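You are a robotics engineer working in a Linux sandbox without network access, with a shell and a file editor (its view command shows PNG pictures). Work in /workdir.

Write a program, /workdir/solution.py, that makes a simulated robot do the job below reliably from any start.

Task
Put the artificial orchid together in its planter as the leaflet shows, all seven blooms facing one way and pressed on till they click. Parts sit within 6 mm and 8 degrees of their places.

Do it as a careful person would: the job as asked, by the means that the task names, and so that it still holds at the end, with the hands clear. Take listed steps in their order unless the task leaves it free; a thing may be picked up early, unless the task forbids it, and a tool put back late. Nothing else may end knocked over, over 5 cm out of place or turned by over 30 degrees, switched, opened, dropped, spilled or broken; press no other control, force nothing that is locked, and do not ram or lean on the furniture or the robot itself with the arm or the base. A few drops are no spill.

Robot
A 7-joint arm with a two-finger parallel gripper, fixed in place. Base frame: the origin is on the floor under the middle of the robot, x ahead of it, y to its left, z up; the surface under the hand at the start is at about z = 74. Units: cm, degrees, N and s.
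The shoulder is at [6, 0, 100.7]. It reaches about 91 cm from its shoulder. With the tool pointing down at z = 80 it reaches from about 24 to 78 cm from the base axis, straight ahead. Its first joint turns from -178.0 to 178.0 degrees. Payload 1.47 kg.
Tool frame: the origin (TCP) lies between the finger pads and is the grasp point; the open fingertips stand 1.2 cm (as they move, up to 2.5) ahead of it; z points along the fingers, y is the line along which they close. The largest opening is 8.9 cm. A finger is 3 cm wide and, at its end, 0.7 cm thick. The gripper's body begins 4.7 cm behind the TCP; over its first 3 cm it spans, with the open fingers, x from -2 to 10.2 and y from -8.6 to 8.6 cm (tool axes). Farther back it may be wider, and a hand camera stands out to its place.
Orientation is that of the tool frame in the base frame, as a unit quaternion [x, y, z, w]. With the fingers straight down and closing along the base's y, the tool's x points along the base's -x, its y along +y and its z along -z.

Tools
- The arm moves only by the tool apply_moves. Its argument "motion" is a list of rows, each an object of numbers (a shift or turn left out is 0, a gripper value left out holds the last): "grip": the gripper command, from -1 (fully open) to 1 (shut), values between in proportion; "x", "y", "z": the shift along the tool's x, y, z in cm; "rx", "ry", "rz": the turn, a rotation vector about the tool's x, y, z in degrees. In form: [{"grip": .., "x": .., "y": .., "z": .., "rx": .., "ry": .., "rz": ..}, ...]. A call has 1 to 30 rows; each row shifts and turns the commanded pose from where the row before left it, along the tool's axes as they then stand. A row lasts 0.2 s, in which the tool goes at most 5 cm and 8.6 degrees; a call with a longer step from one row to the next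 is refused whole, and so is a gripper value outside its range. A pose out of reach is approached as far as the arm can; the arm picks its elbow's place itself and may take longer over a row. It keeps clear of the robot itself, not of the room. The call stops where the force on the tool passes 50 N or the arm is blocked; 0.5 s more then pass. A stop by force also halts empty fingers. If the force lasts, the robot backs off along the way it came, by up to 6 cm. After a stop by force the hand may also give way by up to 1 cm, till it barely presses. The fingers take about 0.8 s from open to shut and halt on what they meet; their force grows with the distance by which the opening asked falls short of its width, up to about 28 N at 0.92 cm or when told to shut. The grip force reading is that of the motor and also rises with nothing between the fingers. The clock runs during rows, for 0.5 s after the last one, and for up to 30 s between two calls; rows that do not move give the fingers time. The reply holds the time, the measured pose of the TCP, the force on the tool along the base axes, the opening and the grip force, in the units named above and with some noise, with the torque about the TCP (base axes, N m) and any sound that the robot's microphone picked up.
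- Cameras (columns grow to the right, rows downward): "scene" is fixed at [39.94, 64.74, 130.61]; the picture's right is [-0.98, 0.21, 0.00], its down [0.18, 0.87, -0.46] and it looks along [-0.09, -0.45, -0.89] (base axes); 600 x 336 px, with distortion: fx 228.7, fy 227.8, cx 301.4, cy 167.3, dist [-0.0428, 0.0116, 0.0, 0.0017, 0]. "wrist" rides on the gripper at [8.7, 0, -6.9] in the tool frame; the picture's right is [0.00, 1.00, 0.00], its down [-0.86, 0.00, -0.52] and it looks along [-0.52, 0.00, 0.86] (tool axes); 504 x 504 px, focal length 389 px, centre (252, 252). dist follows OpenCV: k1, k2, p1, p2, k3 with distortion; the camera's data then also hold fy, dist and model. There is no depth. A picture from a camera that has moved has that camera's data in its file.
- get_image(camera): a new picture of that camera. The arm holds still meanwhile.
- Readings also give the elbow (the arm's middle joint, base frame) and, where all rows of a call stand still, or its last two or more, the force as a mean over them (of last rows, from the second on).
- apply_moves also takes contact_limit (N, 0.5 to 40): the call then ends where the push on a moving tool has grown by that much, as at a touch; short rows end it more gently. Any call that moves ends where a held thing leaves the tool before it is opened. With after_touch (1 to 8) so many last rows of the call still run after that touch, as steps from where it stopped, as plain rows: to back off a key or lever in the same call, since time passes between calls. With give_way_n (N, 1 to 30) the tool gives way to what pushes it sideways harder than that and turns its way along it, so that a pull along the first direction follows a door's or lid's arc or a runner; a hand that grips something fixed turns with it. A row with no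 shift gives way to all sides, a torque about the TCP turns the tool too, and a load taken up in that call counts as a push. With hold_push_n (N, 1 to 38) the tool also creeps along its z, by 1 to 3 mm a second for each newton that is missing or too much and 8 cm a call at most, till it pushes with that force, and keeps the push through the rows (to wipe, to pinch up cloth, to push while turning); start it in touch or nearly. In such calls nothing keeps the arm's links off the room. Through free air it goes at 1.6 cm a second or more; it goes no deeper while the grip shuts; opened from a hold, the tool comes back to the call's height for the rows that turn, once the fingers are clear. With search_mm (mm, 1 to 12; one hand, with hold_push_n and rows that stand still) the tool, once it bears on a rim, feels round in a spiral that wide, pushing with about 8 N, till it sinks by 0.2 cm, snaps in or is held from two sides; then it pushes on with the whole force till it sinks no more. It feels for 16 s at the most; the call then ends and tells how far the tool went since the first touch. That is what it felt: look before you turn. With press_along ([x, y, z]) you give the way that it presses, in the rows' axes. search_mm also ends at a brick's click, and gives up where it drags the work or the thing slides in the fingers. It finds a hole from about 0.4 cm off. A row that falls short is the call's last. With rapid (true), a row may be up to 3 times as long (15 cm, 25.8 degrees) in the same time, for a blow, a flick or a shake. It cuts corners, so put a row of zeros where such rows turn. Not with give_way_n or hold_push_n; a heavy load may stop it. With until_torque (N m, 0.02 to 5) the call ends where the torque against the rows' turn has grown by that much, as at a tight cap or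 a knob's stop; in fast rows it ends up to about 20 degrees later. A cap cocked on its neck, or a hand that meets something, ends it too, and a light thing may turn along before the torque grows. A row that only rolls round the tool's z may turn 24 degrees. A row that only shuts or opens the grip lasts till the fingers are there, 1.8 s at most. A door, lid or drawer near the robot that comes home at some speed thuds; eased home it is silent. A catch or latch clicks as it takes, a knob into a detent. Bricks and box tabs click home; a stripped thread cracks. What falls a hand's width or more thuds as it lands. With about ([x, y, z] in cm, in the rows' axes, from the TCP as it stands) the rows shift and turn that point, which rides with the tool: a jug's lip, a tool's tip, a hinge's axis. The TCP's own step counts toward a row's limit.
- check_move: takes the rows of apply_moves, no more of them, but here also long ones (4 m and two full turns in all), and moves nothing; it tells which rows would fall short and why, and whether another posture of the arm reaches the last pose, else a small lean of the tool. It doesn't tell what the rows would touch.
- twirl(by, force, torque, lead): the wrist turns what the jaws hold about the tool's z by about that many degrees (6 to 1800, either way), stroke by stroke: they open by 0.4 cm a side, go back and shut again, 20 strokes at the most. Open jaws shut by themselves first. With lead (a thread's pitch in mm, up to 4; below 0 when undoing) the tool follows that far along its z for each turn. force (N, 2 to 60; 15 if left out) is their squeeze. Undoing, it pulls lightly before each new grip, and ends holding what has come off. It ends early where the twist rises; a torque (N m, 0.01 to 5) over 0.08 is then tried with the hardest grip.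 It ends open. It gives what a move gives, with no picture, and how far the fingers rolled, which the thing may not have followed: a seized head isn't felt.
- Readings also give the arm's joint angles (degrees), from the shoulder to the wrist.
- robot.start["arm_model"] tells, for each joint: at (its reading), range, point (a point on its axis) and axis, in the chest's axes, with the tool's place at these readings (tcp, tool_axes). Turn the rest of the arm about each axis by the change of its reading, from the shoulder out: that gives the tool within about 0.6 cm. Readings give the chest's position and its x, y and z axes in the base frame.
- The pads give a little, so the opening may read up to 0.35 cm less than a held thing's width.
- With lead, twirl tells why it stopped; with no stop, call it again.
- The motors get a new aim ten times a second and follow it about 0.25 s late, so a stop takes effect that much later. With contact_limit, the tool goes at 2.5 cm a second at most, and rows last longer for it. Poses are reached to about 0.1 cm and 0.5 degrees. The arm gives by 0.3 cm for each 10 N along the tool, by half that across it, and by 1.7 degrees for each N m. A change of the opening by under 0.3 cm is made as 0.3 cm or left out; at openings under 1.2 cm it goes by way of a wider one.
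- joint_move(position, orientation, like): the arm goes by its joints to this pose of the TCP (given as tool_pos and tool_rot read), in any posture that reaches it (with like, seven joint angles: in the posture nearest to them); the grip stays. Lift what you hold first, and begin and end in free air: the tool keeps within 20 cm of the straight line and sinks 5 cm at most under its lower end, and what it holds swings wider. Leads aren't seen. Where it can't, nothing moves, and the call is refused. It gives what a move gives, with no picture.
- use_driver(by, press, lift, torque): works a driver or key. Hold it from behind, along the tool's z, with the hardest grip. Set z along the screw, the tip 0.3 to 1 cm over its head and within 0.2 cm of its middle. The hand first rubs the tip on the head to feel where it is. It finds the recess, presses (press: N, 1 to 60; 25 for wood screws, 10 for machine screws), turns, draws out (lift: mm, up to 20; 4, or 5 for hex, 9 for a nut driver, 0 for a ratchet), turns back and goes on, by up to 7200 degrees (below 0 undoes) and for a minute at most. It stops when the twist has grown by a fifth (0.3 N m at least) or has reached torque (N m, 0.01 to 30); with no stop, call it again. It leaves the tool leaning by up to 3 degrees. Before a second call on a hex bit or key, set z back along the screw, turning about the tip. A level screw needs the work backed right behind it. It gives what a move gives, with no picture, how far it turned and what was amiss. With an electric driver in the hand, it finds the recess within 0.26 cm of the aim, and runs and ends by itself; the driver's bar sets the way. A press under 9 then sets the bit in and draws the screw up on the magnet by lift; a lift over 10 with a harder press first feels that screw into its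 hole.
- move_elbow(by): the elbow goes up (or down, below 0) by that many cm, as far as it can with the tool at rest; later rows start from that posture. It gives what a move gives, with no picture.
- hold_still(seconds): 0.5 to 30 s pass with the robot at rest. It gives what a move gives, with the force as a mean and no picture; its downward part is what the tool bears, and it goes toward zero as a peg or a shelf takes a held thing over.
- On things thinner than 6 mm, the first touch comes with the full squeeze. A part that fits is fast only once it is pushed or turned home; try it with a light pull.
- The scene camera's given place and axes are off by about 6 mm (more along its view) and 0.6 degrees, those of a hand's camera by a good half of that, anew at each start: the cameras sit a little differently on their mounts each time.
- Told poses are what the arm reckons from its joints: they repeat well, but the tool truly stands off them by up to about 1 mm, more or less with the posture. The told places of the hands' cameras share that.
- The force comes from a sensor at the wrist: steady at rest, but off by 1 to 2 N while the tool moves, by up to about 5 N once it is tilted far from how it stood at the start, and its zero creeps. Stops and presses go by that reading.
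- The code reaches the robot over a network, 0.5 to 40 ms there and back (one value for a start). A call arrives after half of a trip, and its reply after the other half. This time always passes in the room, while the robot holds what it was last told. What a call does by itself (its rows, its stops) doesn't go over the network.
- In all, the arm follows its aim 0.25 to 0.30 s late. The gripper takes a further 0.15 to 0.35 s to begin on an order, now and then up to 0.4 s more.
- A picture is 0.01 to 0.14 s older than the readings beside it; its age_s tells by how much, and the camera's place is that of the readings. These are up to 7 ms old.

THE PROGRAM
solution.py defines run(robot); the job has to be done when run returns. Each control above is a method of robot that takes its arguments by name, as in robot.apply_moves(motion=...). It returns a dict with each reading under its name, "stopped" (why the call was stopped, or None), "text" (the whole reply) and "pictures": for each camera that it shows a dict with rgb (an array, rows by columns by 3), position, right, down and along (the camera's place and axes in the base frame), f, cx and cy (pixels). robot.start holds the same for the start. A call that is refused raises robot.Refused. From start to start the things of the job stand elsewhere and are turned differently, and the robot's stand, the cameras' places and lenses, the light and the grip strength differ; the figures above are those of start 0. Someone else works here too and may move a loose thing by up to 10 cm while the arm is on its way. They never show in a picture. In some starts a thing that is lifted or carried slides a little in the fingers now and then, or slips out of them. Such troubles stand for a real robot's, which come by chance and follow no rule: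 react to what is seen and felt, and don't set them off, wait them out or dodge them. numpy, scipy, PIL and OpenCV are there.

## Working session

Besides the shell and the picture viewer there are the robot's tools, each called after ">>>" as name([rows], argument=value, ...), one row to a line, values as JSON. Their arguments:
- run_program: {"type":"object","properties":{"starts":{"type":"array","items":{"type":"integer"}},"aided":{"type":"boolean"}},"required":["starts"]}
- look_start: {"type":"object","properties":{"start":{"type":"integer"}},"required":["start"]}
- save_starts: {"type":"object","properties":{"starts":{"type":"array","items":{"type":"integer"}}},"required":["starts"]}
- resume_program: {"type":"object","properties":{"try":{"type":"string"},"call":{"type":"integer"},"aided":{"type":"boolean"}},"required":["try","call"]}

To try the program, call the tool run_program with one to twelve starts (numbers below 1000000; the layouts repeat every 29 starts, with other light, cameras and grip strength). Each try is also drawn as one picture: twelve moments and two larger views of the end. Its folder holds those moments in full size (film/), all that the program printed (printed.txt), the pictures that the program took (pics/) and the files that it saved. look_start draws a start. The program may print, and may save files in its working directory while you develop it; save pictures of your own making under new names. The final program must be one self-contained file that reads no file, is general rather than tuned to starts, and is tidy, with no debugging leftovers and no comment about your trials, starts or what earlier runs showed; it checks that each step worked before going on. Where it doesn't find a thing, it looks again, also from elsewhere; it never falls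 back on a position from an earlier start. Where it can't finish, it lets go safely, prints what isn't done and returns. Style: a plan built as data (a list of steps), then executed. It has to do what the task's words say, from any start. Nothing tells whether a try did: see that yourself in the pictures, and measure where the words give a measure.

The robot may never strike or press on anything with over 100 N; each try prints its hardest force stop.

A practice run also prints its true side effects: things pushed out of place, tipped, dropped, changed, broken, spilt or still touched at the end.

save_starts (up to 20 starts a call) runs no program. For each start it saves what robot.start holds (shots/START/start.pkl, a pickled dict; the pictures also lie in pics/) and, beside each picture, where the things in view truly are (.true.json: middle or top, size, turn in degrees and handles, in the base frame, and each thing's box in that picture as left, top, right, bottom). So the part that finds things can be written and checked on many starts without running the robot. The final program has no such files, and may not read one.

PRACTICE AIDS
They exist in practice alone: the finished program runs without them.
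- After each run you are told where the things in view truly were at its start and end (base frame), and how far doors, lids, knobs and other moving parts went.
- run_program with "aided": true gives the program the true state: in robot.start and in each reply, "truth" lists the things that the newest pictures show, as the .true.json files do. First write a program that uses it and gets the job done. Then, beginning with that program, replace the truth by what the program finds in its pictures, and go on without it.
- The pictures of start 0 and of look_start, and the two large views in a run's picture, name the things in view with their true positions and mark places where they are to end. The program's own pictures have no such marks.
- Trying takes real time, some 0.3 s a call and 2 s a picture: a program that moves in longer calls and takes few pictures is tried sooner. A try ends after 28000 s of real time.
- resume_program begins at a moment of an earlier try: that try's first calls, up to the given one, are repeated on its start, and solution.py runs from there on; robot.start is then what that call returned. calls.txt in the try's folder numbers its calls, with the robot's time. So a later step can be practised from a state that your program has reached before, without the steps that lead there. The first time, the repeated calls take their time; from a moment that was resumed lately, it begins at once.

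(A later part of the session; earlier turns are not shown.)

>>> run_program(starts=[114,89,90,91,92,93,94,95,96,97,98,99], aided=true)

```text
start 114: the program ran to its end; ended at 1969 s after 1371 calls; force stops 0; side effects: orchid bloom3 on the floor; picture: runs/048_start114/film.png
truly, at the start (base frame, cm): stone planter middle [54.0, 41.3, 77.5], turned 72.0 degrees; moss block middle [44.5, 24.4, 76.0], turned 138.0 degrees; long leaf middle [41.3, 63.1, 75.3], turned -145.0 degrees; long leaf middle [34.7, 42.2, 75.3], turned -126.0 degrees; short leaf middle [11.6, 47.4, 73.9], turned 107.0 degrees; short leaf middle [15.8, 65.8, 75.2], turned 29.0 degrees; short flower spike middle [77.8, 24.2, 82.7], turned -30.0 degrees; tall flower spike middle [80.3, 29.2, 86.7], turned -30.0 degrees; orchid bloom middle [60.6, 29.2, 78.5], turned -46.0 degrees; orchid bloom middle [65.3, 24.3, 78.5], turned -46.0 degrees; orchid bloom middle [70.0, 19.4, 78.5], turned -46.0 degrees; orchid bloom middle [74.8, 14.5, 78.5], turned -46.0 degrees; orchid bloom middle [58.1, 22.0, 78.5], turned -46.0 degrees; orchid bloom middle [62.8, 17.1, 78.5], turned -46.0 degrees; orchid bloom middle [67.5, 12.2, 78.5], turned -46.0 degrees; leaf block middle [31.1, 58.7, 75.5], turned -45.0 degrees
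truly, at the end (base frame, cm): stone planter middle [44.5, 32.2, 77.5], turned 72.0 degrees; moss block middle [44.5, 32.2, 80.4], turned 72.0 degrees; long leaf middle [40.6, 20.2, 84.2], turned -108.0 degrees; long leaf middle [48.4, 44.2, 84.2], turned 72.0 degrees; short leaf middle [39.4, 33.9, 84.2], turned 162.0 degrees; short leaf middle [49.7, 30.5, 84.2], turned -18.0 degrees; short flower spike middle [47.9, 42.7, 88.2], turned -108.0 degrees; tall flower spike middle [41.9, 24.2, 92.2], turned -108.0 degrees; orchid bloom middle [47.8, 43.5, 97.2], turned -108.0 degrees; orchid bloom middle [39.6, 17.6, 102.6], turned -108.0 degrees; orchid bloom middle [42.8, 27.5, 105.0], turned -108.0 degrees; orchid bloom middle [49.4, 48.4, 95.3], turned -107.0 degrees; orchid bloom middle [46.2, 38.4, 97.3], turned -108.0 degrees; orchid bloom middle [44.5, 32.7, 103.0], turned -108.0 degrees; bloom peg block middle [65.0, 19.4, 75.9], turned -46.0 degrees; spike block middle [77.6, 27.6, 75.5], turned -30.0 degrees
Looking again: the long leaf slipped out of the hand.
Looking again: the bloom slipped out of the hand.
Looking again: the bloom is not where it was.
Looking again: no bloom is to be seen.
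Looking again: no bloom is to be seen.
Looking again: no bloom is to be seen.
Looking again: no bloom is to be seen.
Looking again: no bloom is to be seen.
Looking again: no bloom is to be seen.
Looking again: no bloom is to be seen.
Not done: the tall spike has 3 of 4 of the part "bloom".
The orchid has not passed its last check.

start 89: the program ran to its end; ended at 1097 s after 765 calls; force stops 0; side effects: none; picture: runs/048_start89/film.png
truly, at the start (base frame, cm): stone planter middle [42.3, 46.6, 77.5], turned -48.0 degrees; moss block middle [27.9, 41.3, 76.0], turned -11.0 degrees; long leaf middle [54.8, 53.6, 75.3], turned -46.0 degrees; long leaf middle [26.7, 72.3, 78.7], turned 136.0 degrees; short leaf middle [4.0, 58.3, 75.2], turned 51.0 degrees; short leaf middle [5.3, 50.7, 75.2], turned 6.0 degrees; short flower spike middle [68.7, 26.5, 82.7], turned -61.0 degrees; tall flower spike middle [73.4, 29.5, 86.7], turned -61.0 degrees; orchid bloom middle [49.9, 27.1, 78.5], turned -44.0 degrees; orchid bloom middle [54.8, 22.5, 78.5], turned -44.0 degrees; orchid bloom middle [59.8, 17.8, 78.5], turned -44.0 degrees; orchid bloom middle [64.7, 13.1, 78.5], turned -44.0 degrees; orchid bloom middle [47.7, 19.9, 78.5], turned -44.0 degrees; orchid bloom middle [52.6, 15.2, 78.5], turned -44.0 degrees; orchid bloom middle [57.5, 10.5, 78.5], turned -44.0 degrees; leaf block middle [27.1, 66.8, 75.5], turned -44.0 degrees
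truly, at the end (base frame, cm): stone planter middle [41.5, 47.5, 77.5], turned -47.0 degrees; moss block middle [41.5, 47.5, 80.4], turned -46.0 degrees; long leaf middle [32.8, 56.7, 84.2], turned 134.0 degrees; long leaf middle [50.2, 38.4, 84.2], turned -46.0 degrees; short leaf middle [45.4, 51.3, 84.2], turned 44.0 degrees; short leaf middle [37.6, 43.8, 84.2], turned -136.0 degrees; short flower spike middle [33.8, 55.4, 88.2], turned -46.0 degrees; tall flower spike middle [47.3, 41.4, 92.2], turned -46.0 degrees; orchid bloom middle [29.5, 59.4, 95.3], turned -46.0 degrees; orchid bloom middle [52.0, 36.3, 102.6], turned -46.0 degrees; orchid bloom middle [44.8, 43.8, 105.0], turned -47.0 degrees; orchid bloom middle [48.5, 40.0, 105.0], turned -46.0 degrees; orchid bloom middle [36.7, 51.9, 97.3], turned -46.0 degrees; orchid bloom middle [33.1, 55.7, 97.2], turned -47.0 degrees; orchid bloom middle [41.1, 47.8, 103.0], turned -46.0 degrees; bloom peg block middle [54.9, 17.5, 75.9], turned -44.0 degrees
The orchid is put together.

start 90: the program ran to its end; ended at 1024 s after 739 calls; force stops 0; side effects: none; picture: runs/048_start90/film.png
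truly, at the start (base frame, cm): stone planter middle [46.4, 48.3, 77.5], turned 135.0 degrees; moss block middle [49.7, 28.3, 76.0], turned -131.0 degrees; long leaf middle [37.1, 66.7, 76.9], turned -159.0 degrees; long leaf middle [51.0, 57.9, 75.3], turned -35.0 degrees; short leaf middle [16.6, 63.0, 75.2], turned 155.0 degrees; short leaf middle [28.7, 42.2, 75.2], turned 128.0 degrees; short flower spike middle [76.8, 23.5, 82.7], turned -50.0 degrees; tall flower spike middle [80.9, 27.3, 86.7], turned -50.0 degrees; orchid bloom middle [58.8, 22.4, 78.5], turned -35.0 degrees; orchid bloom middle [64.4, 18.5, 78.5], turned -35.0 degrees; orchid bloom middle [70.0, 14.6, 78.5], turned -35.0 degrees; orchid bloom middle [75.5, 10.7, 78.5], turned -35.0 degrees; orchid bloom middle [57.7, 14.8, 78.5], turned -35.0 degrees; orchid bloom middle [63.3, 11.0, 78.5], turned -35.0 degrees; orchid bloom middle [68.9, 7.1, 78.5], turned -35.0 degrees; bloom peg block middle [65.2, 13.7, 75.9], turned -35.0 degrees
truly, at the end (base frame, cm): stone planter middle [43.6, 46.4, 77.5], turned 135.0 degrees; moss block middle [43.5, 46.4, 80.4], turned -45.0 degrees; long leaf middle [52.4, 37.4, 84.2], turned -45.0 degrees; long leaf middle [34.6, 55.4, 84.2], turned 135.0 degrees; short leaf middle [47.4, 50.2, 84.2], turned 45.0 degrees; short leaf middle [39.7, 42.6, 84.2], turned -135.0 degrees; short flower spike middle [35.7, 54.2, 88.2], turned -45.0 degrees; tall flower spike middle [49.4, 40.3, 92.2], turned -45.0 degrees; orchid bloom middle [38.8, 50.7, 97.3], turned -45.0 degrees; orchid bloom middle [42.9, 46.5, 103.0], turned -45.0 degrees; orchid bloom middle [46.8, 42.6, 105.0], turned -46.0 degrees; orchid bloom middle [50.5, 38.8, 105.0], turned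 -45.0 degrees; orchid bloom middle [31.4, 58.1, 95.3], turned -45.0 degrees; orchid bloom middle [35.0, 54.5, 97.2], turned -45.0 degrees; orchid bloom middle [54.1, 35.2, 102.6], turned -46.0 degrees; bloom peg block middle [65.1, 13.6, 75.9], turned -35.0 degrees
The orchid is put together.

start 91: the program ran to its end; ended at 1076 s after 782 calls; force stops 0; side effects: none; picture: runs/048_start91/film.png
truly, at the start (base frame, cm): stone planter middle [29.5, 45.7, 77.5], turned -33.0 degrees; moss block middle [30.1, 22.2, 76.0], turned -24.0 degrees; long leaf middle [5.8, 68.4, 75.3], turned -91.0 degrees; long leaf middle [15.4, 77.5, 78.7], turned 138.0 degrees; short leaf middle [32.2, 59.3, 75.2], turned 64.0 degrees; short leaf middle [10.8, 45.6, 75.2], turned 46.0 degrees; short flower spike middle [55.8, 31.7, 82.7], turned -49.0 degrees; tall flower spike middle [59.8, 35.6, 86.7], turned -49.0 degrees; orchid bloom middle [41.7, 34.4, 78.5], turned -44.0 degrees; orchid bloom middle [46.6, 29.7, 78.5], turned -44.0 degrees; orchid bloom middle [51.5, 25.0, 78.5], turned -44.0 degrees; orchid bloom middle [56.4, 20.3, 78.5], turned -44.0 degrees; orchid bloom middle [39.4, 27.2, 78.5], turned -44.0 degrees; orchid bloom middle [44.3, 22.4, 78.5], turned -44.0 degrees; orchid bloom middle [49.3, 17.7, 78.5], turned -44.0 degrees; leaf block middle [15.9, 72.0, 75.5], turned -42.0 degrees
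truly, at the end (base frame, cm): stone planter middle [23.0, 50.8, 77.5], turned -35.0 degrees; moss block middle [23.0, 50.8, 80.4], turned 145.0 degrees; long leaf middle [12.6, 58.0, 84.2], turned 145.0 degrees; long leaf middle [33.4, 43.6, 84.2], turned -35.0 degrees; short leaf middle [26.1, 55.2, 84.2], turned 55.0 degrees; short leaf middle [19.9, 46.3, 84.2], turned -125.0 degrees; short flower spike middle [13.9, 57.0, 88.2], turned -35.0 degrees; tall flower spike middle [29.9, 45.8, 92.2], turned -35.0 degrees; orchid bloom middle [31.1, 44.5, 105.0], turned -35.0 degrees; orchid bloom middle [22.3, 50.6, 103.0], turned -35.0 degrees; orchid bloom middle [13.2, 57.2, 97.2], turned -35.0 degrees; orchid bloom middle [9.0, 60.2, 95.3], turned -35.0 degrees; orchid bloom middle [26.8, 47.5, 105.0], turned -35.0 degrees; orchid bloom middle [35.4, 41.5, 102.6], turned -35.0 degrees; orchid bloom middle [17.6, 54.2, 97.3], turned -35.0 degrees; leaf block middle [15.8, 71.9, 75.5], turned -42.0 degrees
The orchid is put together.

start 92: the program ran to its end; ended at 576 s after 427 calls; force stops 0; side effects: none; picture: runs/048_start92/film.png
truly, at the start (base frame, cm): stone planter middle [59.4, 0.8, 77.5], turned 84.0 degrees; moss block middle [39.1, -5.7, 76.0], turned 45.0 degrees; long leaf middle [59.6, 23.6, 78.7], turned 90.0 degrees; long leaf middle [80.1, 18.0, 78.6], turned 2.0 degrees; short leaf middle [46.6, 22.8, 76.9], turned -55.0 degrees; short leaf middle [45.1, 6.6, 78.1], turned -112.0 degrees; short flower spike middle [59.7, -36.2, 82.7], turned -86.0 degrees; tall flower spike middle [65.2, -35.5, 86.7], turned -86.0 degrees; orchid bloom middle [51.2, -27.6, 78.5], turned -94.0 degrees; orchid bloom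 middle [50.7, -34.4, 78.5], turned -94.0 degrees; orchid bloom middle [50.2, -41.2, 78.5], turned -94.0 degrees; orchid bloom middle [49.7, -47.9, 78.5], turned -94.0 degrees; orchid bloom middle [44.2, -30.5, 78.5], turned -94.0 degrees; orchid bloom middle [43.7, -37.3, 78.5], turned -94.0 degrees; orchid bloom middle [43.2, -44.1, 78.5], turned -94.0 degrees; bloom peg block middle [47.0, -37.5, 75.9], turned -94.0 degrees
truly, at the end (base frame, cm): stone planter middle [59.4, 0.8, 77.5], turned 84.0 degrees; moss block middle [59.3, 0.7, 80.4], turned 84.0 degrees; long leaf middle [60.6, 13.3, 84.2], turned 84.0 degrees; long leaf middle [80.1, 18.0, 78.6], turned 2.0 degrees; short leaf middle [46.6, 22.8, 76.9], turned -55.0 degrees; short leaf middle [44.7, 5.7, 78.2], turned -112.0 degrees; short flower spike middle [59.7, -36.2, 82.7], turned -86.0 degrees; tall flower spike middle [65.2, -35.5, 86.7], turned -86.0 degrees; orchid bloom middle [51.2, -27.6, 78.5], turned -94.0 degrees; orchid bloom middle [50.7, -34.4, 78.5], turned -94.0 degrees; orchid bloom middle [50.2, -41.2, 78.5], turned -94.0 degrees; orchid bloom middle [49.7, -47.9, 78.5], turned -94.0 degrees; orchid bloom middle [44.2, -30.5, 78.5], turned -94.0 degrees; orchid bloom middle [43.7, -37.3, 78.5], turned -94.0 degrees; orchid bloom middle [43.2, -44.1, 78.5], turned -94.0 degrees; leaf block middle [48.5, 19.5, 75.5], turned -90.0 degrees
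Looking again: no long leaf is to be seen.
Looking again: no long leaf is to be seen.
Looking again: no long leaf is to be seen.
Looking again: no long leaf is to be seen.
Looking again: no long leaf is to be seen.
Looking again: no long leaf is to be seen.
Looking again: no long leaf is to be seen.
Not done: the moss has 1 of 2 of the part "long leaf".
Not done: the moss has 0 of 2 of the part "short leaf".
Not done: the moss has 0 of 1 of the part "short spike".
Not done: the short spike has 0 of 3 of the part "bloom".
Not done: the moss has 0 of 1 of the part "tall spike".
Not done: the tall spike has 0 of 4 of the part "bloom".
The orchid has not passed its last check.

start 93: the program ran to its end; ended at 1046 s after 763 calls; force stops 0; side effects: none; picture: runs/048_start93/film.png
truly, at the start (base frame, cm): stone planter middle [47.6, 7.5, 77.5], turned 62.0 degrees; moss block middle [32.8, 9.2, 76.0], turned -97.0 degrees; long leaf middle [67.8, 32.7, 75.3], turned -12.0 degrees; long leaf middle [47.7, 34.2, 78.7], turned 81.0 degrees; short leaf middle [28.3, 43.3, 75.2], turned 104.0 degrees; short leaf middle [31.3, 19.9, 75.2], turned -152.0 degrees; short flower spike middle [50.1, -19.2, 82.7], turned -101.0 degrees; tall flower spike middle [55.7, -19.9, 86.7], turned -101.0 degrees; orchid bloom middle [38.8, -11.5, 78.5], turned -90.0 degrees; orchid bloom middle [38.8, -18.3, 78.5], turned -90.0 degrees; orchid bloom middle [38.9, -25.1, 78.5], turned -90.0 degrees; orchid bloom middle [38.9, -31.9, 78.5], turned -90.0 degrees; orchid bloom middle [32.0, -14.9, 78.5], turned -90.0 degrees; orchid bloom middle [32.1, -21.7, 78.5], turned -90.0 degrees; orchid bloom middle [32.1, -28.5, 78.5], turned -90.0 degrees; leaf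 block middle [43.4, 30.7, 75.5], turned -99.0 degrees
truly, at the end (base frame, cm): stone planter middle [43.9, 11.0, 77.5], turned 57.0 degrees; moss block middle [43.9, 11.0, 80.4], turned 57.0 degrees; long leaf middle [37.0, 0.5, 84.2], turned -123.0 degrees; long leaf middle [50.9, 21.6, 84.2], turned 57.0 degrees; short leaf middle [39.4, 14.0, 84.2], turned 147.0 degrees; short leaf middle [48.5, 8.0, 84.2], turned -33.0 degrees; short flower spike middle [49.9, 20.3, 88.2], turned -123.0 degrees; tall flower spike middle [39.2, 4.0, 92.2], turned -123.0 degrees; orchid bloom middle [52.9, 25.3, 95.3], turned -123.0 degrees; orchid bloom middle [43.8, 11.7, 103.0], turned -123.0 degrees; orchid bloom middle [40.8, 7.1, 105.0], turned -123.0 degrees; orchid bloom middle [37.9, 2.7, 105.0], turned -123.0 degrees; orchid bloom middle [47.1, 16.6, 97.3], turned -123.0 degrees; orchid bloom middle [50.0, 21.0, 97.2], turned -123.0 degrees; orchid bloom middle [35.1, -1.6, 102.6], turned -124.0 degrees; bloom peg block middle [35.3, -21.8, 75.9], turned -90.0 degrees
The orchid is put together.

start 94: the program ran to its end; ended at 1055 s after 781 calls; force stops 0; side effects: none; picture: runs/048_start94/film.png
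truly, at the start (base frame, cm): stone planter middle [42.7, 40.6, 77.5], turned -44.0 degrees; moss block middle [44.3, 9.3, 76.0], turned -53.0 degrees; long leaf middle [26.4, 75.3, 75.3], turned -147.0 degrees; long leaf middle [25.2, 55.6, 78.7], turned 118.0 degrees; short leaf middle [4.6, 41.3, 74.9], turned 148.0 degrees; short leaf middle [45.7, 69.9, 78.2], turned -11.0 degrees; short flower spike middle [66.0, 18.9, 82.7], turned -43.0 degrees; tall flower spike middle [69.6, 23.2, 86.7], turned -43.0 degrees; orchid bloom middle [52.9, 22.9, 78.5], turned -46.0 degrees; orchid bloom middle [57.6, 18.0, 78.5], turned -46.0 degrees; orchid bloom middle [62.3, 13.1, 78.5], turned -46.0 degrees; orchid bloom middle [67.0, 8.2, 78.5], turned -46.0 degrees; orchid bloom middle [50.4, 15.8, 78.5], turned -46.0 degrees; orchid bloom middle [55.1, 10.8, 78.5], turned -46.0 degrees; orchid bloom middle [59.8, 5.9, 78.5], turned -46.0 degrees; bloom peg block middle [57.4, 13.1, 75.9], turned -46.0 degrees
truly, at the end (base frame, cm): stone planter middle [46.1, 42.5, 77.5], turned -39.0 degrees; moss block middle [46.2, 42.5, 80.4], turned 141.0 degrees; long leaf middle [55.9, 34.5, 84.2], turned -39.0 degrees; long leaf middle [36.4, 50.5, 84.2], turned 141.0 degrees; short leaf middle [42.7, 38.3, 84.2], turned -129.0 degrees; short leaf middle [49.6, 46.7, 84.2], turned 51.0 degrees; short flower spike middle [37.6, 49.5, 88.2], turned -39.0 degrees; tall flower spike middle [52.6, 37.1, 92.2], turned -39.0 degrees; orchid bloom middle [32.9, 53.0, 95.3], turned -39.0 degrees; orchid bloom middle [57.9, 32.5, 102.6], turned -40.0 degrees; orchid bloom middle [49.8, 39.1, 105.0], turned -39.0 degrees; orchid bloom middle [53.9, 35.7, 105.0], turned -39.0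 degrees; orchid bloom middle [41.0, 46.3, 97.3], turned -39.0 degrees; orchid bloom middle [36.9, 49.7, 97.2], turned -39.0 degrees; orchid bloom middle [45.6, 42.6, 103.0], turned -39.0 degrees; spike block middle [66.5, 22.2, 75.5], turned -43.0 degrees
The orchid is put together.

start 95: the program ran to its end; ended at 1101 s after 786 calls; force stops 0; side effects: none; picture: runs/048_start95/film.png
truly, at the start (base frame, cm): stone planter middle [51.6, 46.3, 77.5], turned 142.0 degrees; moss block middle [24.7, 37.3, 76.0], turned -37.0 degrees; long leaf middle [43.1, 61.2, 75.3], turned -144.0 degrees; long leaf middle [35.0, 55.6, 75.3], turned 71.0 degrees; short leaf middle [25.7, 47.9, 75.2], turned -127.0 degrees; short leaf middle [12.0, 59.6, 75.2], turned -37.0 degrees; short flower spike middle [68.5, 22.6, 82.7], turned -47.0 degrees; tall flower spike middle [72.4, 26.6, 86.7], turned -47.0 degrees; orchid bloom middle [48.6, 25.8, 78.5], turned -41.0 degrees; orchid bloom middle [53.7, 21.4, 78.5], turned -41.0 degrees; orchid bloom middle [58.9, 16.9, 78.5], turned -41.0 degrees; orchid bloom middle [64.0, 12.4, 78.5], turned -41.0 degrees; orchid bloom middle [46.7, 18.5, 78.5], turned -41.0 degrees; orchid bloom middle [51.8, 14.0, 78.5], turned -41.0 degrees; orchid bloom middle [56.9, 9.5, 78.5], turned -41.0 degrees; leaf block middle [25.5, 63.8, 75.5], turned -46.0 degrees
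truly, at the end (base frame, cm): stone planter middle [48.2, 43.0, 77.5], turned 147.0 degrees; moss block middle [48.3, 43.0, 80.4], turned -33.0 degrees; long leaf middle [58.9, 36.2, 84.2], turned -33.0 degrees; long leaf middle [37.7, 49.9, 84.2], turned 147.0 degrees; short leaf middle [51.2, 47.6, 84.2], turned 57.0 degrees; short leaf middle [45.3, 38.5, 84.2], turned -123.0 degrees; short flower spike middle [57.6, 37.2, 88.2], turned 147.0 degrees; tall flower spike middle [41.3, 47.8, 92.2], turned 147.0 degrees; orchid bloom middle [58.4, 37.2, 97.2], turned 146.0 degrees; orchid bloom middle [35.7, 52.0, 102.6], turned 148.0 degrees; orchid bloom middle [44.5, 46.4, 104.9], turned 147.0 degrees; orchid bloom middle [40.0, 49.2, 105.0], turned 147.0 degrees; orchid bloom middle [62.7, 34.3, 95.3], turned 146.0 degrees; orchid bloom middle [54.0, 40.0, 97.3], turned 147.0 degrees; orchid bloom middle [49.0, 43.4, 103.0], turned 146.0 degrees; bloom peg block middle [54.0, 16.4, 75.9], turned -41.0 degrees
The orchid is put together.

start 96: the program ran to its end; ended at 877 s after 677 calls; force stops 0; side effects: none; picture: runs/048_start96/film.png
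truly, at the start (base frame, cm): stone planter middle [38.9, 33.2, 77.5], turned 45.0 degrees; moss block middle [51.6, 7.7, 76.0], turned 116.0 degrees; long leaf middle [33.0, 68.4, 75.4], turned 20.0 degrees; long leaf middle [53.2, 49.2, 75.3], turned -23.0 degrees; short leaf middle [9.7, 51.6, 75.2], turned -14.0 degrees; short leaf middle [28.8, 40.0, 75.2], turned 130.0 degrees; short flower spike middle [68.3, 26.1, 82.7], turned -54.0 degrees; tall flower spike middle [72.7, 29.7, 86.7], turned -54.0 degrees; orchid bloom middle [53.3, 28.6, 78.5], turned -41.0 degrees; orchid bloom middle [58.5, 24.2, 78.5], turned -41.0 degrees; orchid bloom middle [63.6, 19.7, 78.5], turned -41.0 degrees; orchid bloom middle [68.8, 15.3, 78.5], turned -41.0 degrees; orchid bloom middle [51.5, 21.2, 78.5], turned -41.0 degrees; orchid bloom middle [56.6, 16.8, 78.5], turned -41.0 degrees; orchid bloom middle [61.8, 12.4, 78.5], turned -41.0 degrees; leaf block middle [26.7, 55.2, 75.5], turned -48.0 degrees
truly, at the end (base frame, cm): stone planter middle [38.9, 33.2, 77.5], turned 45.0 degrees; moss block middle [38.9, 33.2, 80.4], turned 45.0 degrees; long leaf middle [47.8, 42.1, 84.2], turned 45.0 degrees; long leaf middle [29.9, 24.3, 84.2], turned -135.0 degrees; short leaf middle [35.0, 37.0, 84.2], turned 135.0 degrees; short leaf middle [42.7, 29.3, 84.2], turned -45.0 degrees; short flower spike middle [31.1, 25.3, 88.2], turned 45.0 degrees; tall flower spike middle [44.8, 39.2, 92.2], turned 45.0 degrees; orchid bloom middle [30.8, 24.6, 97.2], turned 44.0 degrees; orchid bloom middle [49.9, 44.0, 102.6], turned 45.0 degrees; orchid bloom middle [42.5, 36.6, 105.0], turned 45.0 degrees; orchid bloom middle [46.2, 40.4, 105.0], turned 44.0 degrees; orchid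 bloom middle [27.2, 21.0, 95.3], turned 45.0 degrees; orchid bloom middle [34.6, 28.4, 97.3], turned 45.0 degrees; orchid bloom middle [38.6, 32.8, 103.0], turned 45.0 degrees; bloom peg block middle [58.6, 19.3, 75.9], turned -40.0 degrees
The orchid is put together.

start 97: the program ran to its end; ended at 1170 s after 842 calls; force stops 0; side effects: none; picture: runs/048_start97/film.png
truly, at the start (base frame, cm): stone planter middle [46.2, 53.9, 77.5], turned 157.0 degrees; moss block middle [29.6, 34.0, 76.0], turned -56.0 degrees; long leaf middle [12.6, 40.5, 74.9], turned 138.0 degrees; short leaf middle [41.3, 65.4, 75.2], turned -128.0 degrees; short leaf middle [28.4, 59.7, 75.2], turned -154.0 degrees; short flower spike middle [65.5, 28.9, 82.7], turned -45.0 degrees; tall flower spike middle [69.2, 33.0, 86.7], turned -45.0 degrees; orchid bloom middle [50.1, 32.0, 78.5], turned -45.0 degrees; orchid bloom middle [55.0, 27.2, 78.5], turned -45.0 degrees; orchid bloom middle [59.8, 22.4, 78.5], turned -45.0 degrees; orchid bloom middle [64.6, 17.6, 78.5], turned -45.0 degrees; orchid bloom middle [47.7, 24.8, 78.5], turned -45.0 degrees; orchid bloom middle [52.6, 20.0, 78.5], turned -45.0 degrees; orchid bloom middle [57.4, 15.2, 78.5], turned -45.0 degrees; bloom peg block middle [54.9, 22.3, 75.9], turned -45.0 degrees; leaf block middle [20.5, 62.2, 75.5], turned -45.0 degrees
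truly, at the end (base frame, cm): stone planter middle [41.8, 48.2, 77.5], turned 152.0 degrees; moss block middle [41.8, 48.2, 80.4], turned -28.0 degrees; long leaf middle [52.9, 42.2, 84.2], turned -28.0 degrees; long leaf middle [30.7, 54.3, 84.2], turned 152.0 degrees; short leaf middle [39.2, 43.5, 84.2], turned -118.0 degrees; short leaf middle [44.4, 53.0, 84.2], turned 62.0 degrees; short flower spike middle [51.6, 43.1, 88.2], turned 152.0 degrees; tall flower spike middle [34.4, 52.4, 92.2], turned 152.0 degrees; orchid bloom middle [56.9, 40.6, 95.3], turned 151.0 degrees; orchid bloom middle [28.5, 56.0, 102.6], turned 153.0 degrees; orchid bloom middle [37.7, 51.1, 105.0], turned 152.0 degrees; orchid bloom middle [33.0, 53.6, 105.0], turned 152.0 degrees; orchid bloom middle [47.7, 45.6, 97.3], turned 151.0 degrees; orchid bloom middle [52.3, 43.1, 97.2], turned 151.0 degrees; orchid bloom middle [42.4, 48.5, 103.0], turned 151.0 degrees; bloom peg block middle [54.9, 22.2, 75.9], turned -45.0 degrees
The orchid is put together.

start 98: the program ran to its end; ended at 1211 s after 864 calls; force stops 0; side effects: none; picture: runs/048_start98/film.png
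truly, at the start (base frame, cm): stone planter middle [48.5, 43.8, 77.5], turned -37.0 degrees; moss block middle [37.4, 34.6, 76.0], turned 114.0 degrees; long leaf middle [20.7, 77.0, 75.3], turned 102.0 degrees; long leaf middle [20.3, 60.6, 78.7], turned 135.0 degrees; short leaf middle [16.1, 41.3, 75.2], turned -172.0 degrees; short leaf middle [12.4, 56.7, 75.2], turned -107.0 degrees; short flower spike middle [69.2, 17.9, 82.7], turned -31.0 degrees; tall flower spike middle [71.8, 22.8, 86.7], turned -31.0 degrees; orchid bloom middle [47.7, 25.1, 78.5], turned -46.0 degrees; orchid bloom middle [52.4, 20.2, 78.5], turned -46.0 degrees; orchid bloom middle [57.1, 15.3, 78.5], turned -46.0 degrees; orchid bloom middle [61.8, 10.4, 78.5], turned -46.0 degrees; orchid bloom middle [45.1, 18.0, 78.5], turned -46.0 degrees; orchid bloom middle [49.8, 13.1, 78.5], turned -46.0 degrees; orchid bloom middle [54.6, 8.2, 78.5], turned -46.0 degrees; leaf block middle [20.5, 55.1, 75.5], turned -45.0 degrees
truly, at the end (base frame, cm): stone planter middle [48.3, 42.6, 77.5], turned -37.0 degrees; moss block middle [48.3, 42.6, 80.4], turned 143.0 degrees; long leaf middle [58.4, 35.0, 84.2], turned -37.0 degrees; long leaf middle [38.2, 50.1, 84.2], turned 143.0 degrees; short leaf middle [45.0, 38.2, 84.2], turned -127.0 degrees; short leaf middle [51.5, 46.9, 84.2], turned 53.0 degrees; short flower spike middle [57.2, 36.0, 88.2], turned 143.0 degrees; tall flower spike middle [41.5, 47.6, 92.2], turned 143.0 degrees; orchid bloom middle [57.9, 35.9, 97.2], turned 142.0 degrees; orchid bloom middle [36.0, 52.0, 102.6], turned 144.0 degrees; orchid bloom middle [44.4, 45.7, 105.0], turned 143.0 degrees; orchid bloom middle [40.2, 48.9, 105.0], turned 144.0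 degrees; orchid bloom middle [62.0, 32.8, 95.3], turned 142.0 degrees; orchid bloom middle [53.6, 39.0, 97.3], turned 143.0 degrees; orchid bloom middle [48.8, 42.4, 103.0], turned 142.0 degrees; bloom peg block middle [52.1, 15.4, 75.9], turned -46.0 degrees
Looking again: the short spike does not go into its place.
The orchid is put together.

start 99: the program ran to its end; ended at 1081 s after 764 calls; force stops 0; side effects: none; picture: runs/048_start99/film.png
truly, at the start (base frame, cm): stone planter middle [47.3, -19.3, 77.5], turned 176.0 degrees; moss block middle [26.3, -36.1, 76.0], turned -105.0 degrees; long leaf middle [43.4, -6.7, 75.3], turned 27.0 degrees; long leaf middle [65.2, 8.8, 75.3], turned 86.0 degrees; short leaf middle [37.1, 8.1, 78.8], turned 87.0 degrees; short leaf middle [24.2, -19.4, 75.2], turned 113.0 degrees; short flower spike middle [52.3, -45.2, 82.7], turned -82.0 degrees; tall flower spike middle [57.8, -44.1, 86.7], turned -82.0 degrees; orchid bloom middle [45.1, -39.3, 78.5], turned -90.0 degrees; orchid bloom middle [45.1, -46.1, 78.5], turned -90.0 degrees; orchid bloom middle [45.1, -52.9, 78.5], turned -90.0 degrees; orchid bloom middle [45.1, -59.7, 78.5], turned -90.0 degrees; orchid bloom middle [38.3, -42.7, 78.5], turned -90.0 degrees; orchid bloom middle [38.3, -49.5, 78.5], turned -90.0 degrees; orchid bloom middle [38.3, -56.3, 78.5], turned -90.0 degrees; bloom peg block middle [41.6, -49.5, 75.9], turned -90.0 degrees
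truly, at the end (base frame, cm): stone planter middle [47.3, -19.3, 77.5], turned 176.0 degrees; moss block middle [47.3, -19.3, 80.4], turned -4.0 degrees; long leaf middle [34.7, -18.4, 84.2], turned 176.0 degrees; long leaf middle [59.9, -20.3, 84.2], turned -4.0 degrees; short leaf middle [47.7, -13.9, 84.2], turned 86.0 degrees; short leaf middle [47.0, -24.8, 84.2], turned -94.0 degrees; short flower spike middle [36.3, -18.6, 88.2], turned -4.0 degrees; tall flower spike middle [55.8, -20.0, 92.2], turned -4.0 degrees; orchid bloom middle [40.9, -19.3, 97.3], turned -5.0 degrees; orchid bloom middle [46.8, -19.6, 103.0], turned -5.0 degrees; orchid bloom middle [52.3, -20.0, 105.0], turned -4.0 degrees; orchid bloom middle [57.6, -20.4, 105.0], turned -4.0 degrees; orchid bloom middle [30.5, -18.5, 95.3], turned -5.0 degrees; orchid bloom middle [35.6, -18.9, 97.2], turned -5.0 degrees; orchid bloom middle [62.7, -20.8, 102.6], turned -4.0 degrees; bloom peg block middle [41.5, -49.5, 75.9], turned -90.0 degrees
Looking again: the tall spike met something on its way.
The orchid is put together.
```

```bash
cd /workdir; python tmp/sum.py 048 b | cut -c1-230 | grep -v "^ [R ]*!no "
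```

```text
== 048_start114
170 long leaf faces0 9/66>moss c112: w0.92 {the held thing left the tool; the commanded pose is now the } !the long leaf slipped out of the hand@202
395 long leaf collar0 46/61>room c361: w1.36 t-0.08
1171 bloom cap0 3/1>tall spike c76: w1.43 {the held thing left the tool; the commanded pose is now the } !the bloom slipped out of the hand@1194
1235 bloom petals0 4/30>room c599: w4.35 t-0.04
1310 bloom petals0 4/30>room c590: w4.35 t-0.02
1398 bloom petals0 4/30>room c589: w4.39 t-0.05 {thud} !the bloom is not where it was@1483
1565 bloom cap0 3/1>tall spike c112: w1.43 t-0.34 {snap} S(0.07 0.08 1°) !no bloom is to be seen@1622
1969.2  END cpu 357 13
== 048_start89
195 long leaf edges0 29/30>moss c177: w4.97 t-0.98 S(0.04 0.14 1°) R R R R R R R
323 short leaf faces0 17/73>moss c132: w1.08 t-2.29 f22s(0.05 none) S(0.28 0.09 5°)
1096.9  END cpu 187 14
== 048_start90
1023.8  END cpu 131 14
== 048_start91
212 long leaf edges0 43/45>moss c306: w4.97 t-0.07 S(0.04 -0.02 0°)
356 short leaf faces0 12/67>leaf rack c376: w0.99 t-0.09
408 short leaf faces0 24/59>leaf rack c318: w0.91 t-2.54 f8s(-2.42) S(0.06 0.01 1°)
1076.2  END cpu 153 14
== 048_start92
140 long leaf edges0 2/0>moss c8: w4.96 t-2.35 f22s(-0.13 none) S(0.04 0.03 4°) !no long leaf is to be seen@198
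575.5  END cpu 120 2
== 048_start93
1046.3  END cpu 116 14
== 048_start94
401 short leaf collar0 45/60>room c466: w1.37 t0.
1054.9  END cpu 151 14
== 048_start95
160 long leaf faces0 3/71>moss c180: w1.12 R R t-0.42 S(0.06 0.02 1°)
422 short leaf faces0 14/69>leaf rack c187: w1.09 R R t-2.39 f7s(-2.21) S(0.05 0.07 1°)
527 short spike stem0 28/30>moss c249: w0.59 t-2.63 f17s(0.0 none) t-2.62 f13s(-2.38) S(0.39 0.16 1°)
800 tall spike bend0 28/30>moss c101: w0.59 t-2.43 f8s(-2.39) S(0.43 -0.07 1°)
1100.7  END cpu 144 14
== 048_start96
305 short leaf faces0 28/66>moss c128: w0.99 R R R R t-0.1 S(0.01 0.04 1°)
876.7  END cpu 119 14
== 048_start97
231 long leaf faces0 44/68>leaf rack c301: w1.03 t-1.16 S(0.18 -0.18 5°)
477 short leaf faces-20 47/79>leaf rack c422: w0.92 t-2.39 f23s(-0.18 none) S(0.43 0.10 5°)
627 short spike stem0 28/30>moss c174: w0.6 R R R R t-2.35 f24s(0.03 none) S(0.14 0.17 2°)
873 tall spike bend0 43/45>moss c135: w0.6 R R t-2.47 f9s(-2.4) S(0.25 -0.05 1°)
1170.5  END cpu 157 14
== 048_start98
183 long leaf faces0 19/78>leaf rack c365: w1.04 t-2.28 f5s(-2.16) S(0.05 -0.05 1°)
522 short spike bend0 2/0>moss c11: w0.6 t-2.49 f17s(0.0 none) t-2.34 f17s(0.0 none) t-2.45 f17s(0.0 none) t-2.4 f17s(0.0 none) !the short spike does not go into its place@684
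 t-2.44 f19s(-2.38) S(0.64 -0.06 1°)
1211.2  END cpu 158 14
== 048_start99
339 short leaf faces0 44/72>leaf rack c296: w0.95 R R R R R R R R t-0.13 S(0.02 0.04 0°)
650 tall spike bend0 13/15>moss c17: w0.65 t-1.72 t-1.69 t-2.27 f17s(0.0 none) !the tall spike met something on its way@767
1080.8  END cpu 144 14
```

```bash
cd /workdir && awk '$1>=522 && $1<=790' runs/048_start98/log.txt | grep -v "track \(leaf rack\|spike rack\|bloom rack\|planter\|leaflet\)" | cut -c1-175 | sed -n '2,22p;44,70p'; echo; awk '$1>=650 && $1<=770' runs/048_start99/log.txt | cut -c1-175 | sed -n 4,45p
```

```text
 522.4    plan short spike[19.6,50.9,77.1] [1] -> <short spike[19.6,50.9,77.1] bend0 lean 2/0 seat:moss[-3.0,0.0,0.0]180 cost 11> 
 522.4   choose short spike [1] -> <short spike[19.6,50.9,77.1] bend0 lean 2/0 seat:moss[-3.0,0.0,0.0]180 cost 11> 
 522.4   pick <short spike[19.6,50.9,77.1] bend0 lean 2/0 seat:moss[-3.0,0.0,0.0]180 cost 11>
 529.8     #75 track short spike True (1.0, 151) [ 0.01 -0.01 -0.04] [-0.1  0.3 -0.1] err [0.1 0.1 0.1]
 533.0      move 4 left [0.08 0.01 0.01] F [-0.4  0.2  0.1] w 2.2 
 533.0      shut w 0.6 F [-0.1, -0.1, -0.1]
 537.3     #76 track_hold short spike True ((0.82, 146), (1.0, 144), 3) [0.08 0.05 0.03] [-0.1 -0.2 -0.3] err [0.2 0.1 0.2]
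 537.3    plan short spike[19.7,50.9,81.6] [1] -> <short spike[19.7,50.9,81.6] bend0 lean 2/0 seat:moss[-3.0,0.0,0.0]180 cost 32> 
 537.3   choose short spike [1] -> <short spike[19.7,50.9,81.6] bend0 lean 2/0 seat:moss[-3.0,0.0,0.0]180 cost 32> 
 537.3   place seat:moss[-3.0,0.0,0.0]180
 545.9     #77 track_hold short spike True ((0.86, 140), (0.88, 143), 69) [ 0.  0. -0.] [-0.  0.  0.] err [ 0.2 -0.1  0.2]
 545.9     #77 track moss True (1.0, 33) [-0.01  0.07 -0.02] [0. 0. 0.] err [0.  0.1 0. ]
 551.0     #78 track_hold short spike True ((0.85, 140), (0.85, 143), 69) [ 0.  0. -0.] [-0.  0.  0.] err [ 0.1 -0.1  0.2]
 551.0     #78 track moss True (1.0, 66) [0. 0. 0.] [ 0.  0. -0.] err [0.  0.1 0. ]
 556.8     #79 track_hold short spike True ((0.83, 140), (0.86, 144), 69) [ 0.04 -0.14 -0.  ] [-0.4 -0.3  0. ] err [ 0.2 -0.2  0.2]
 556.8     #79 track moss True (1.0, 97) [ 0.  0. -0.] [-0. -0.  0.] err [0.  0.1 0. ]
 560.5      move 2 left [ 0.03 -0.06 -2.49] F [-0.2  0.3  0.4] w 0.6 STOP
 577.7      feel 17s ['[-0.22, -0.17, 0.0]']
 582.4     #80 track_hold short spike True ((0.78, 145), (0.89, 148), 69) [ 0.25 -0.41 -0.08] [-0.8 -1.6 -0.2] err [ 0.4 -0.4  0.4]
 582.4     #80 track moss True (1.0, 34) [-0.01  0.01  0.  ] [ 0.  0. -0.] err [0.  0.1 0. ]
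 587.6     #81 track_hold short spike True ((0.74, 149), (0.78, 144), 69) [ 0.15 -0.01 -0.05] [ 0.4 -0.6 -0. ] err [ 0.4 -0.4  0.5]
 713.8    #96 track moss True (1.0, 274) [ 0.03 -0.04  0.02] [ 0. -0.  0.] err [0.1 0.  0. ]
 713.8  fit_parts moss planter 1
 713.8  make_room
 713.8  fit_parts long leaf moss 2
 713.8  fit_parts short leaf moss 2
 713.8  make_room
 713.8  fit_parts short spike moss 1
 713.8    plan short spike[19.9,70.4,102.7] [1] -> <short spike[19.9,70.4,102.7] bend0 lean 23/1 seat:moss[-3.0,0.0,0.0]180 cost 34> 
 713.8   choose short spike [1] -> <short spike[19.9,70.4,102.7] bend0 lean 23/1 seat:moss[-3.0,0.0,0.0]180 cost 34> 
 713.8   place seat:moss[-3.0,0.0,0.0]180
 724.1     #97 track_hold short spike True ((0.85, 148), (0.9, 144), 69) [0.11 0.04 0.  ] [ 0.4 -0.2 -0.1] err [ 0.3 -0.3  0.3]
 724.1     #97 track moss True (1.0, 41) [-0.06  0.07 -0.02] [-0.   0.   0.1] err [-0.   0.1  0. ]
 729.2     #98 track_hold short spike True ((0.83, 146), (0.85, 150), 69) [-0.04 -0.16  0.01] [-0.6 -0.2  0.1] err [ 0.3 -0.4  0.3]
 729.2     #98 track moss True (1.0, 77) [ 0.01  0.01 -0.  ] [-0.  0. -0.] err [0.  0.1 0. ]
 734.2     #99 track_hold short spike True ((0.79, 149), (0.86, 144), 69) [-0.    0.21 -0.01] [ 0.7  0.4 -0.1] err [ 0.2 -0.2  0.3]
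 734.2     #99 track moss True (0.98, 111) [0. 0. 0.] [-0. -0.  0.] err [0.  0.1 0. ]
 737.6      move 2 left [ 0.01  0.05 -2.44] F [-0.1  0.3  0.4] w 0.6 STOP
 737.6      !! apply_moves call 489 stopped in row 3: it sank and bears again, or is held from two sides; the commanded pose is now the measured one [] F [-0.2, 0.9, 0.6] w 0.
 756.6      feel 19s ['[0.43, -0.44, -2.38]', 'it sank and bears again, or is held from']
 757.6      #100 track_hold short spike True ((0.69, 143), (0.86, 145), 69) [0.21 0.18 0.  ] [ 1.2 -0.2  0.2] err [ 0.3 -0.2  0.2]
 757.6    push_home seat:moss[-3.0,0.0,0.0]180 2.27 -> True 
 757.6    release seat:moss[-3.0,0.0,0.0]180
 757.6       SEATED short spike bend moss [ 0.63  0.11 -0.06  1.13  0.01  0.16]
 763.0      #101 track short spike True (0.67, 159) [ 0.04 -0.09  0.01] [ 0.5  1.5 -0. ] err [ 0.  -0.   0.1]
 763.0  fit_parts bloom short spike 3
 763.0    plan bloom[45.3,18.1,77.1] [1] -> <bloom[45.3,18.1,77.1] cap0 lean 2/2 seat:short spike[13.5,0.0,11.8]90 cost 52> 
 763.0   choose bloom [1] -> <bloom[45.3,18.1,77.1] cap0 lean 2/2 seat:short spike[13.5,0.0,11.8]90 cost 52> 

 650.5   choose tall spike [1] -> <tall spike[56.9,-38.7,77.0] bend0 lean 13/15 seat:moss[-3.0,0.0,0.0]180 cost 17> (2s)
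 650.5   pick <tall spike[56.9,-38.7,77.0] bend0 lean 13/15 seat:moss[-3.0,0.0,0.0]180 cost 17>
 659.3     #84 track spike rack True (1.0, 50) [ 0.03  0.11 -0.01] [-0.  0. -0.] err [-0.  0.  0.]
 659.3     #84 track tall spike True (0.98, 264) [ 0.02 -0.03  0.02] [ 0.  -0.2 -0. ] err [0.1 0.  0.1]
 663.3      move 4 left [0.11 0.01 0.08] F [-0.4 -0.2  0.5] w 2.12 
 663.3      shut w 0.65 F [-0.2, -0.2, 0.7]
 667.5     #85 track_hold tall spike True ((0.97, 194), (0.99, 192), 3) [-0. -0.  0.] [ 0. -0. -0.] err [ 0.  -0.1  0.1]
 667.5    plan tall spike[56.9,-38.6,81.5] [1] -> <tall spike[56.9,-38.6,81.5] bend0 lean 13/15 seat:moss[-3.0,0.0,0.0]180 cost 37> 
 667.5   choose tall spike [1] -> <tall spike[56.9,-38.6,81.5] bend0 lean 13/15 seat:moss[-3.0,0.0,0.0]180 cost 37> 
 667.5   place seat:moss[-3.0,0.0,0.0]180
 674.0     #86 track_hold tall spike True ((0.74, 193), (0.89, 190), 77) [ 2.91 -0.33 -0.41] [-0.3 -7.7 -0.2] err [ 1.6 -0.2  0.3]
 674.0     #86 track moss True (1.0, 27) [-0.02 -0.01  0.01] [ 0.  0. -0.] err [-0.1 -0.   0. ]
 679.8     #87 track_hold tall spike True ((0.92, 194), (0.76, 211), 81) [-0. -0.  0.] [ 0.  0. -0.] err [ 1.6 -0.2  0.1]
 679.8     #87 track moss True (1.0, 63) [-0.03  0.01 -0.  ] [ 0. -0. -0.] err [-0.1 -0.   0. ]
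 685.9     #88 track_hold tall spike True ((0.93, 194), (0.95, 185), 81) [-0. -0.  0.] [ 0. -0. -0.] err [ 1.6 -0.2  0.1]
 685.9     #88 track moss True (1.0, 97) [-0.03 -0.01 -0.  ] [0. 0. 0.] err [-0.1 -0.   0. ]
 690.5      move 2 left [-0.07 -0.01 -1.72] F [-0.5  0.1  0.8] w 0.65 STOP
 691.5      #89 track_hold tall spike True ((0.93, 194), (0.96, 185), 81) [-0.  0.  0.] [-0. -0.  0.] err [ 1.6 -0.2  0.1]
 695.4       move 8 left [-0.03  0.   -1.72] F [-0.6 -0.1  1.3] w 0.65 STOP
 696.5      #90 track_hold tall spike True ((0.94, 194), (0.91, 188), 81) [0. 0. 0.] [-0. -0.  0.] err [ 1.6 -0.2  0.1]
 696.5    push_home seat:moss[-3.0,0.0,0.0]180 2.27 -> False (5s)
 703.6     #91 track_hold tall spike True ((0.92, 194), (0.78, 206), 81) [0. 0. 0.] [-0.  0.  0.] err [ 1.6 -0.2  0.1]
 703.6     #91 track moss True (1.0, 36) [0.01 0.03 0.  ] [-0.  0.  0.] err [-0.1 -0.   0. ]
 710.2     #92 track_hold tall spike True ((0.92, 194), (0.95, 188), 81) [-0.  0.  0.] [-0. -0.  0.] err [ 1.6 -0.2  0.1]
 710.2     #92 track moss True (1.0, 72) [-0.01 -0.01 -0.  ] [ 0. -0. -0.] err [-0.1 -0.   0. ]
 714.8      move 2 left [-0.06  0.03 -1.69] F [-0.5  0.3  0.7] w 0.65 STOP
 715.8      #93 track_hold tall spike True ((0.94, 194), (0.95, 186), 81) [-0.  0.  0.] [-0. -0.  0.] err [ 1.6 -0.2  0.1]
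 719.5       move 8 left [-0.08  0.03 -1.7 ] F [-0.7 -0.1  1. ] w 0.65 STOP
 720.5      #94 track_hold tall spike True ((0.93, 194), (0.95, 187), 81) [0. 0. 0.] [-0. -0.  0.] err [ 1.6 -0.3  0.1]
 720.5    push_home seat:moss[-3.0,0.0,0.0]180 2.27 -> False (5s)
 727.7     #95 track_hold tall spike True ((0.93, 184), (0.83, 183), 81) [0. 0. 0.] [-0. -0.  0.] err [ 1.6 -0.3  0. ]
 727.7     #95 track moss True (1.0, 36) [-0.01 -0.03  0.  ] [-0.  0.  0.] err [-0.1 -0.   0. ]
 733.8     #96 track_hold tall spike True ((0.95, 184), (0.96, 188), 81) [-1.06  0.03  0.48] [-0.1  2.9  0.2] err [ 1.  -0.1  0.3]
 733.8     #96 track moss True (1.0, 70) [ 0.03 -0.01 -0.  ] [ 0. -0. -0.] err [-0.1 -0.   0. ]
 738.1      move 2 left [-0.01 -0.03 -2.27] F [-0.6  0.1  0.8] w 0.6 STOP
 755.2      feel 17s ['[0.58, -0.1, 0.0]']
 760.0     #97 track_hold tall spike True ((0.58, 187), (0.86, 204), 77) [-1.28 -0.01  0.65] [-0.3  4.4 -0.1] err [ 0.5 -0.2  0.6]
 760.0     #97 track moss True (0.97, 33) [0.03 0.03 0.  ] [-0.  0.  0.] err [-0.1 -0.   0. ]
 765.3      move 5 left [ 0.03  0.03 -0.24] F [-0.7  0.3  0.8] w 0.6 STOP
 767.3    TROUBLE the tall spike met something on its way
 767.3  survey
```

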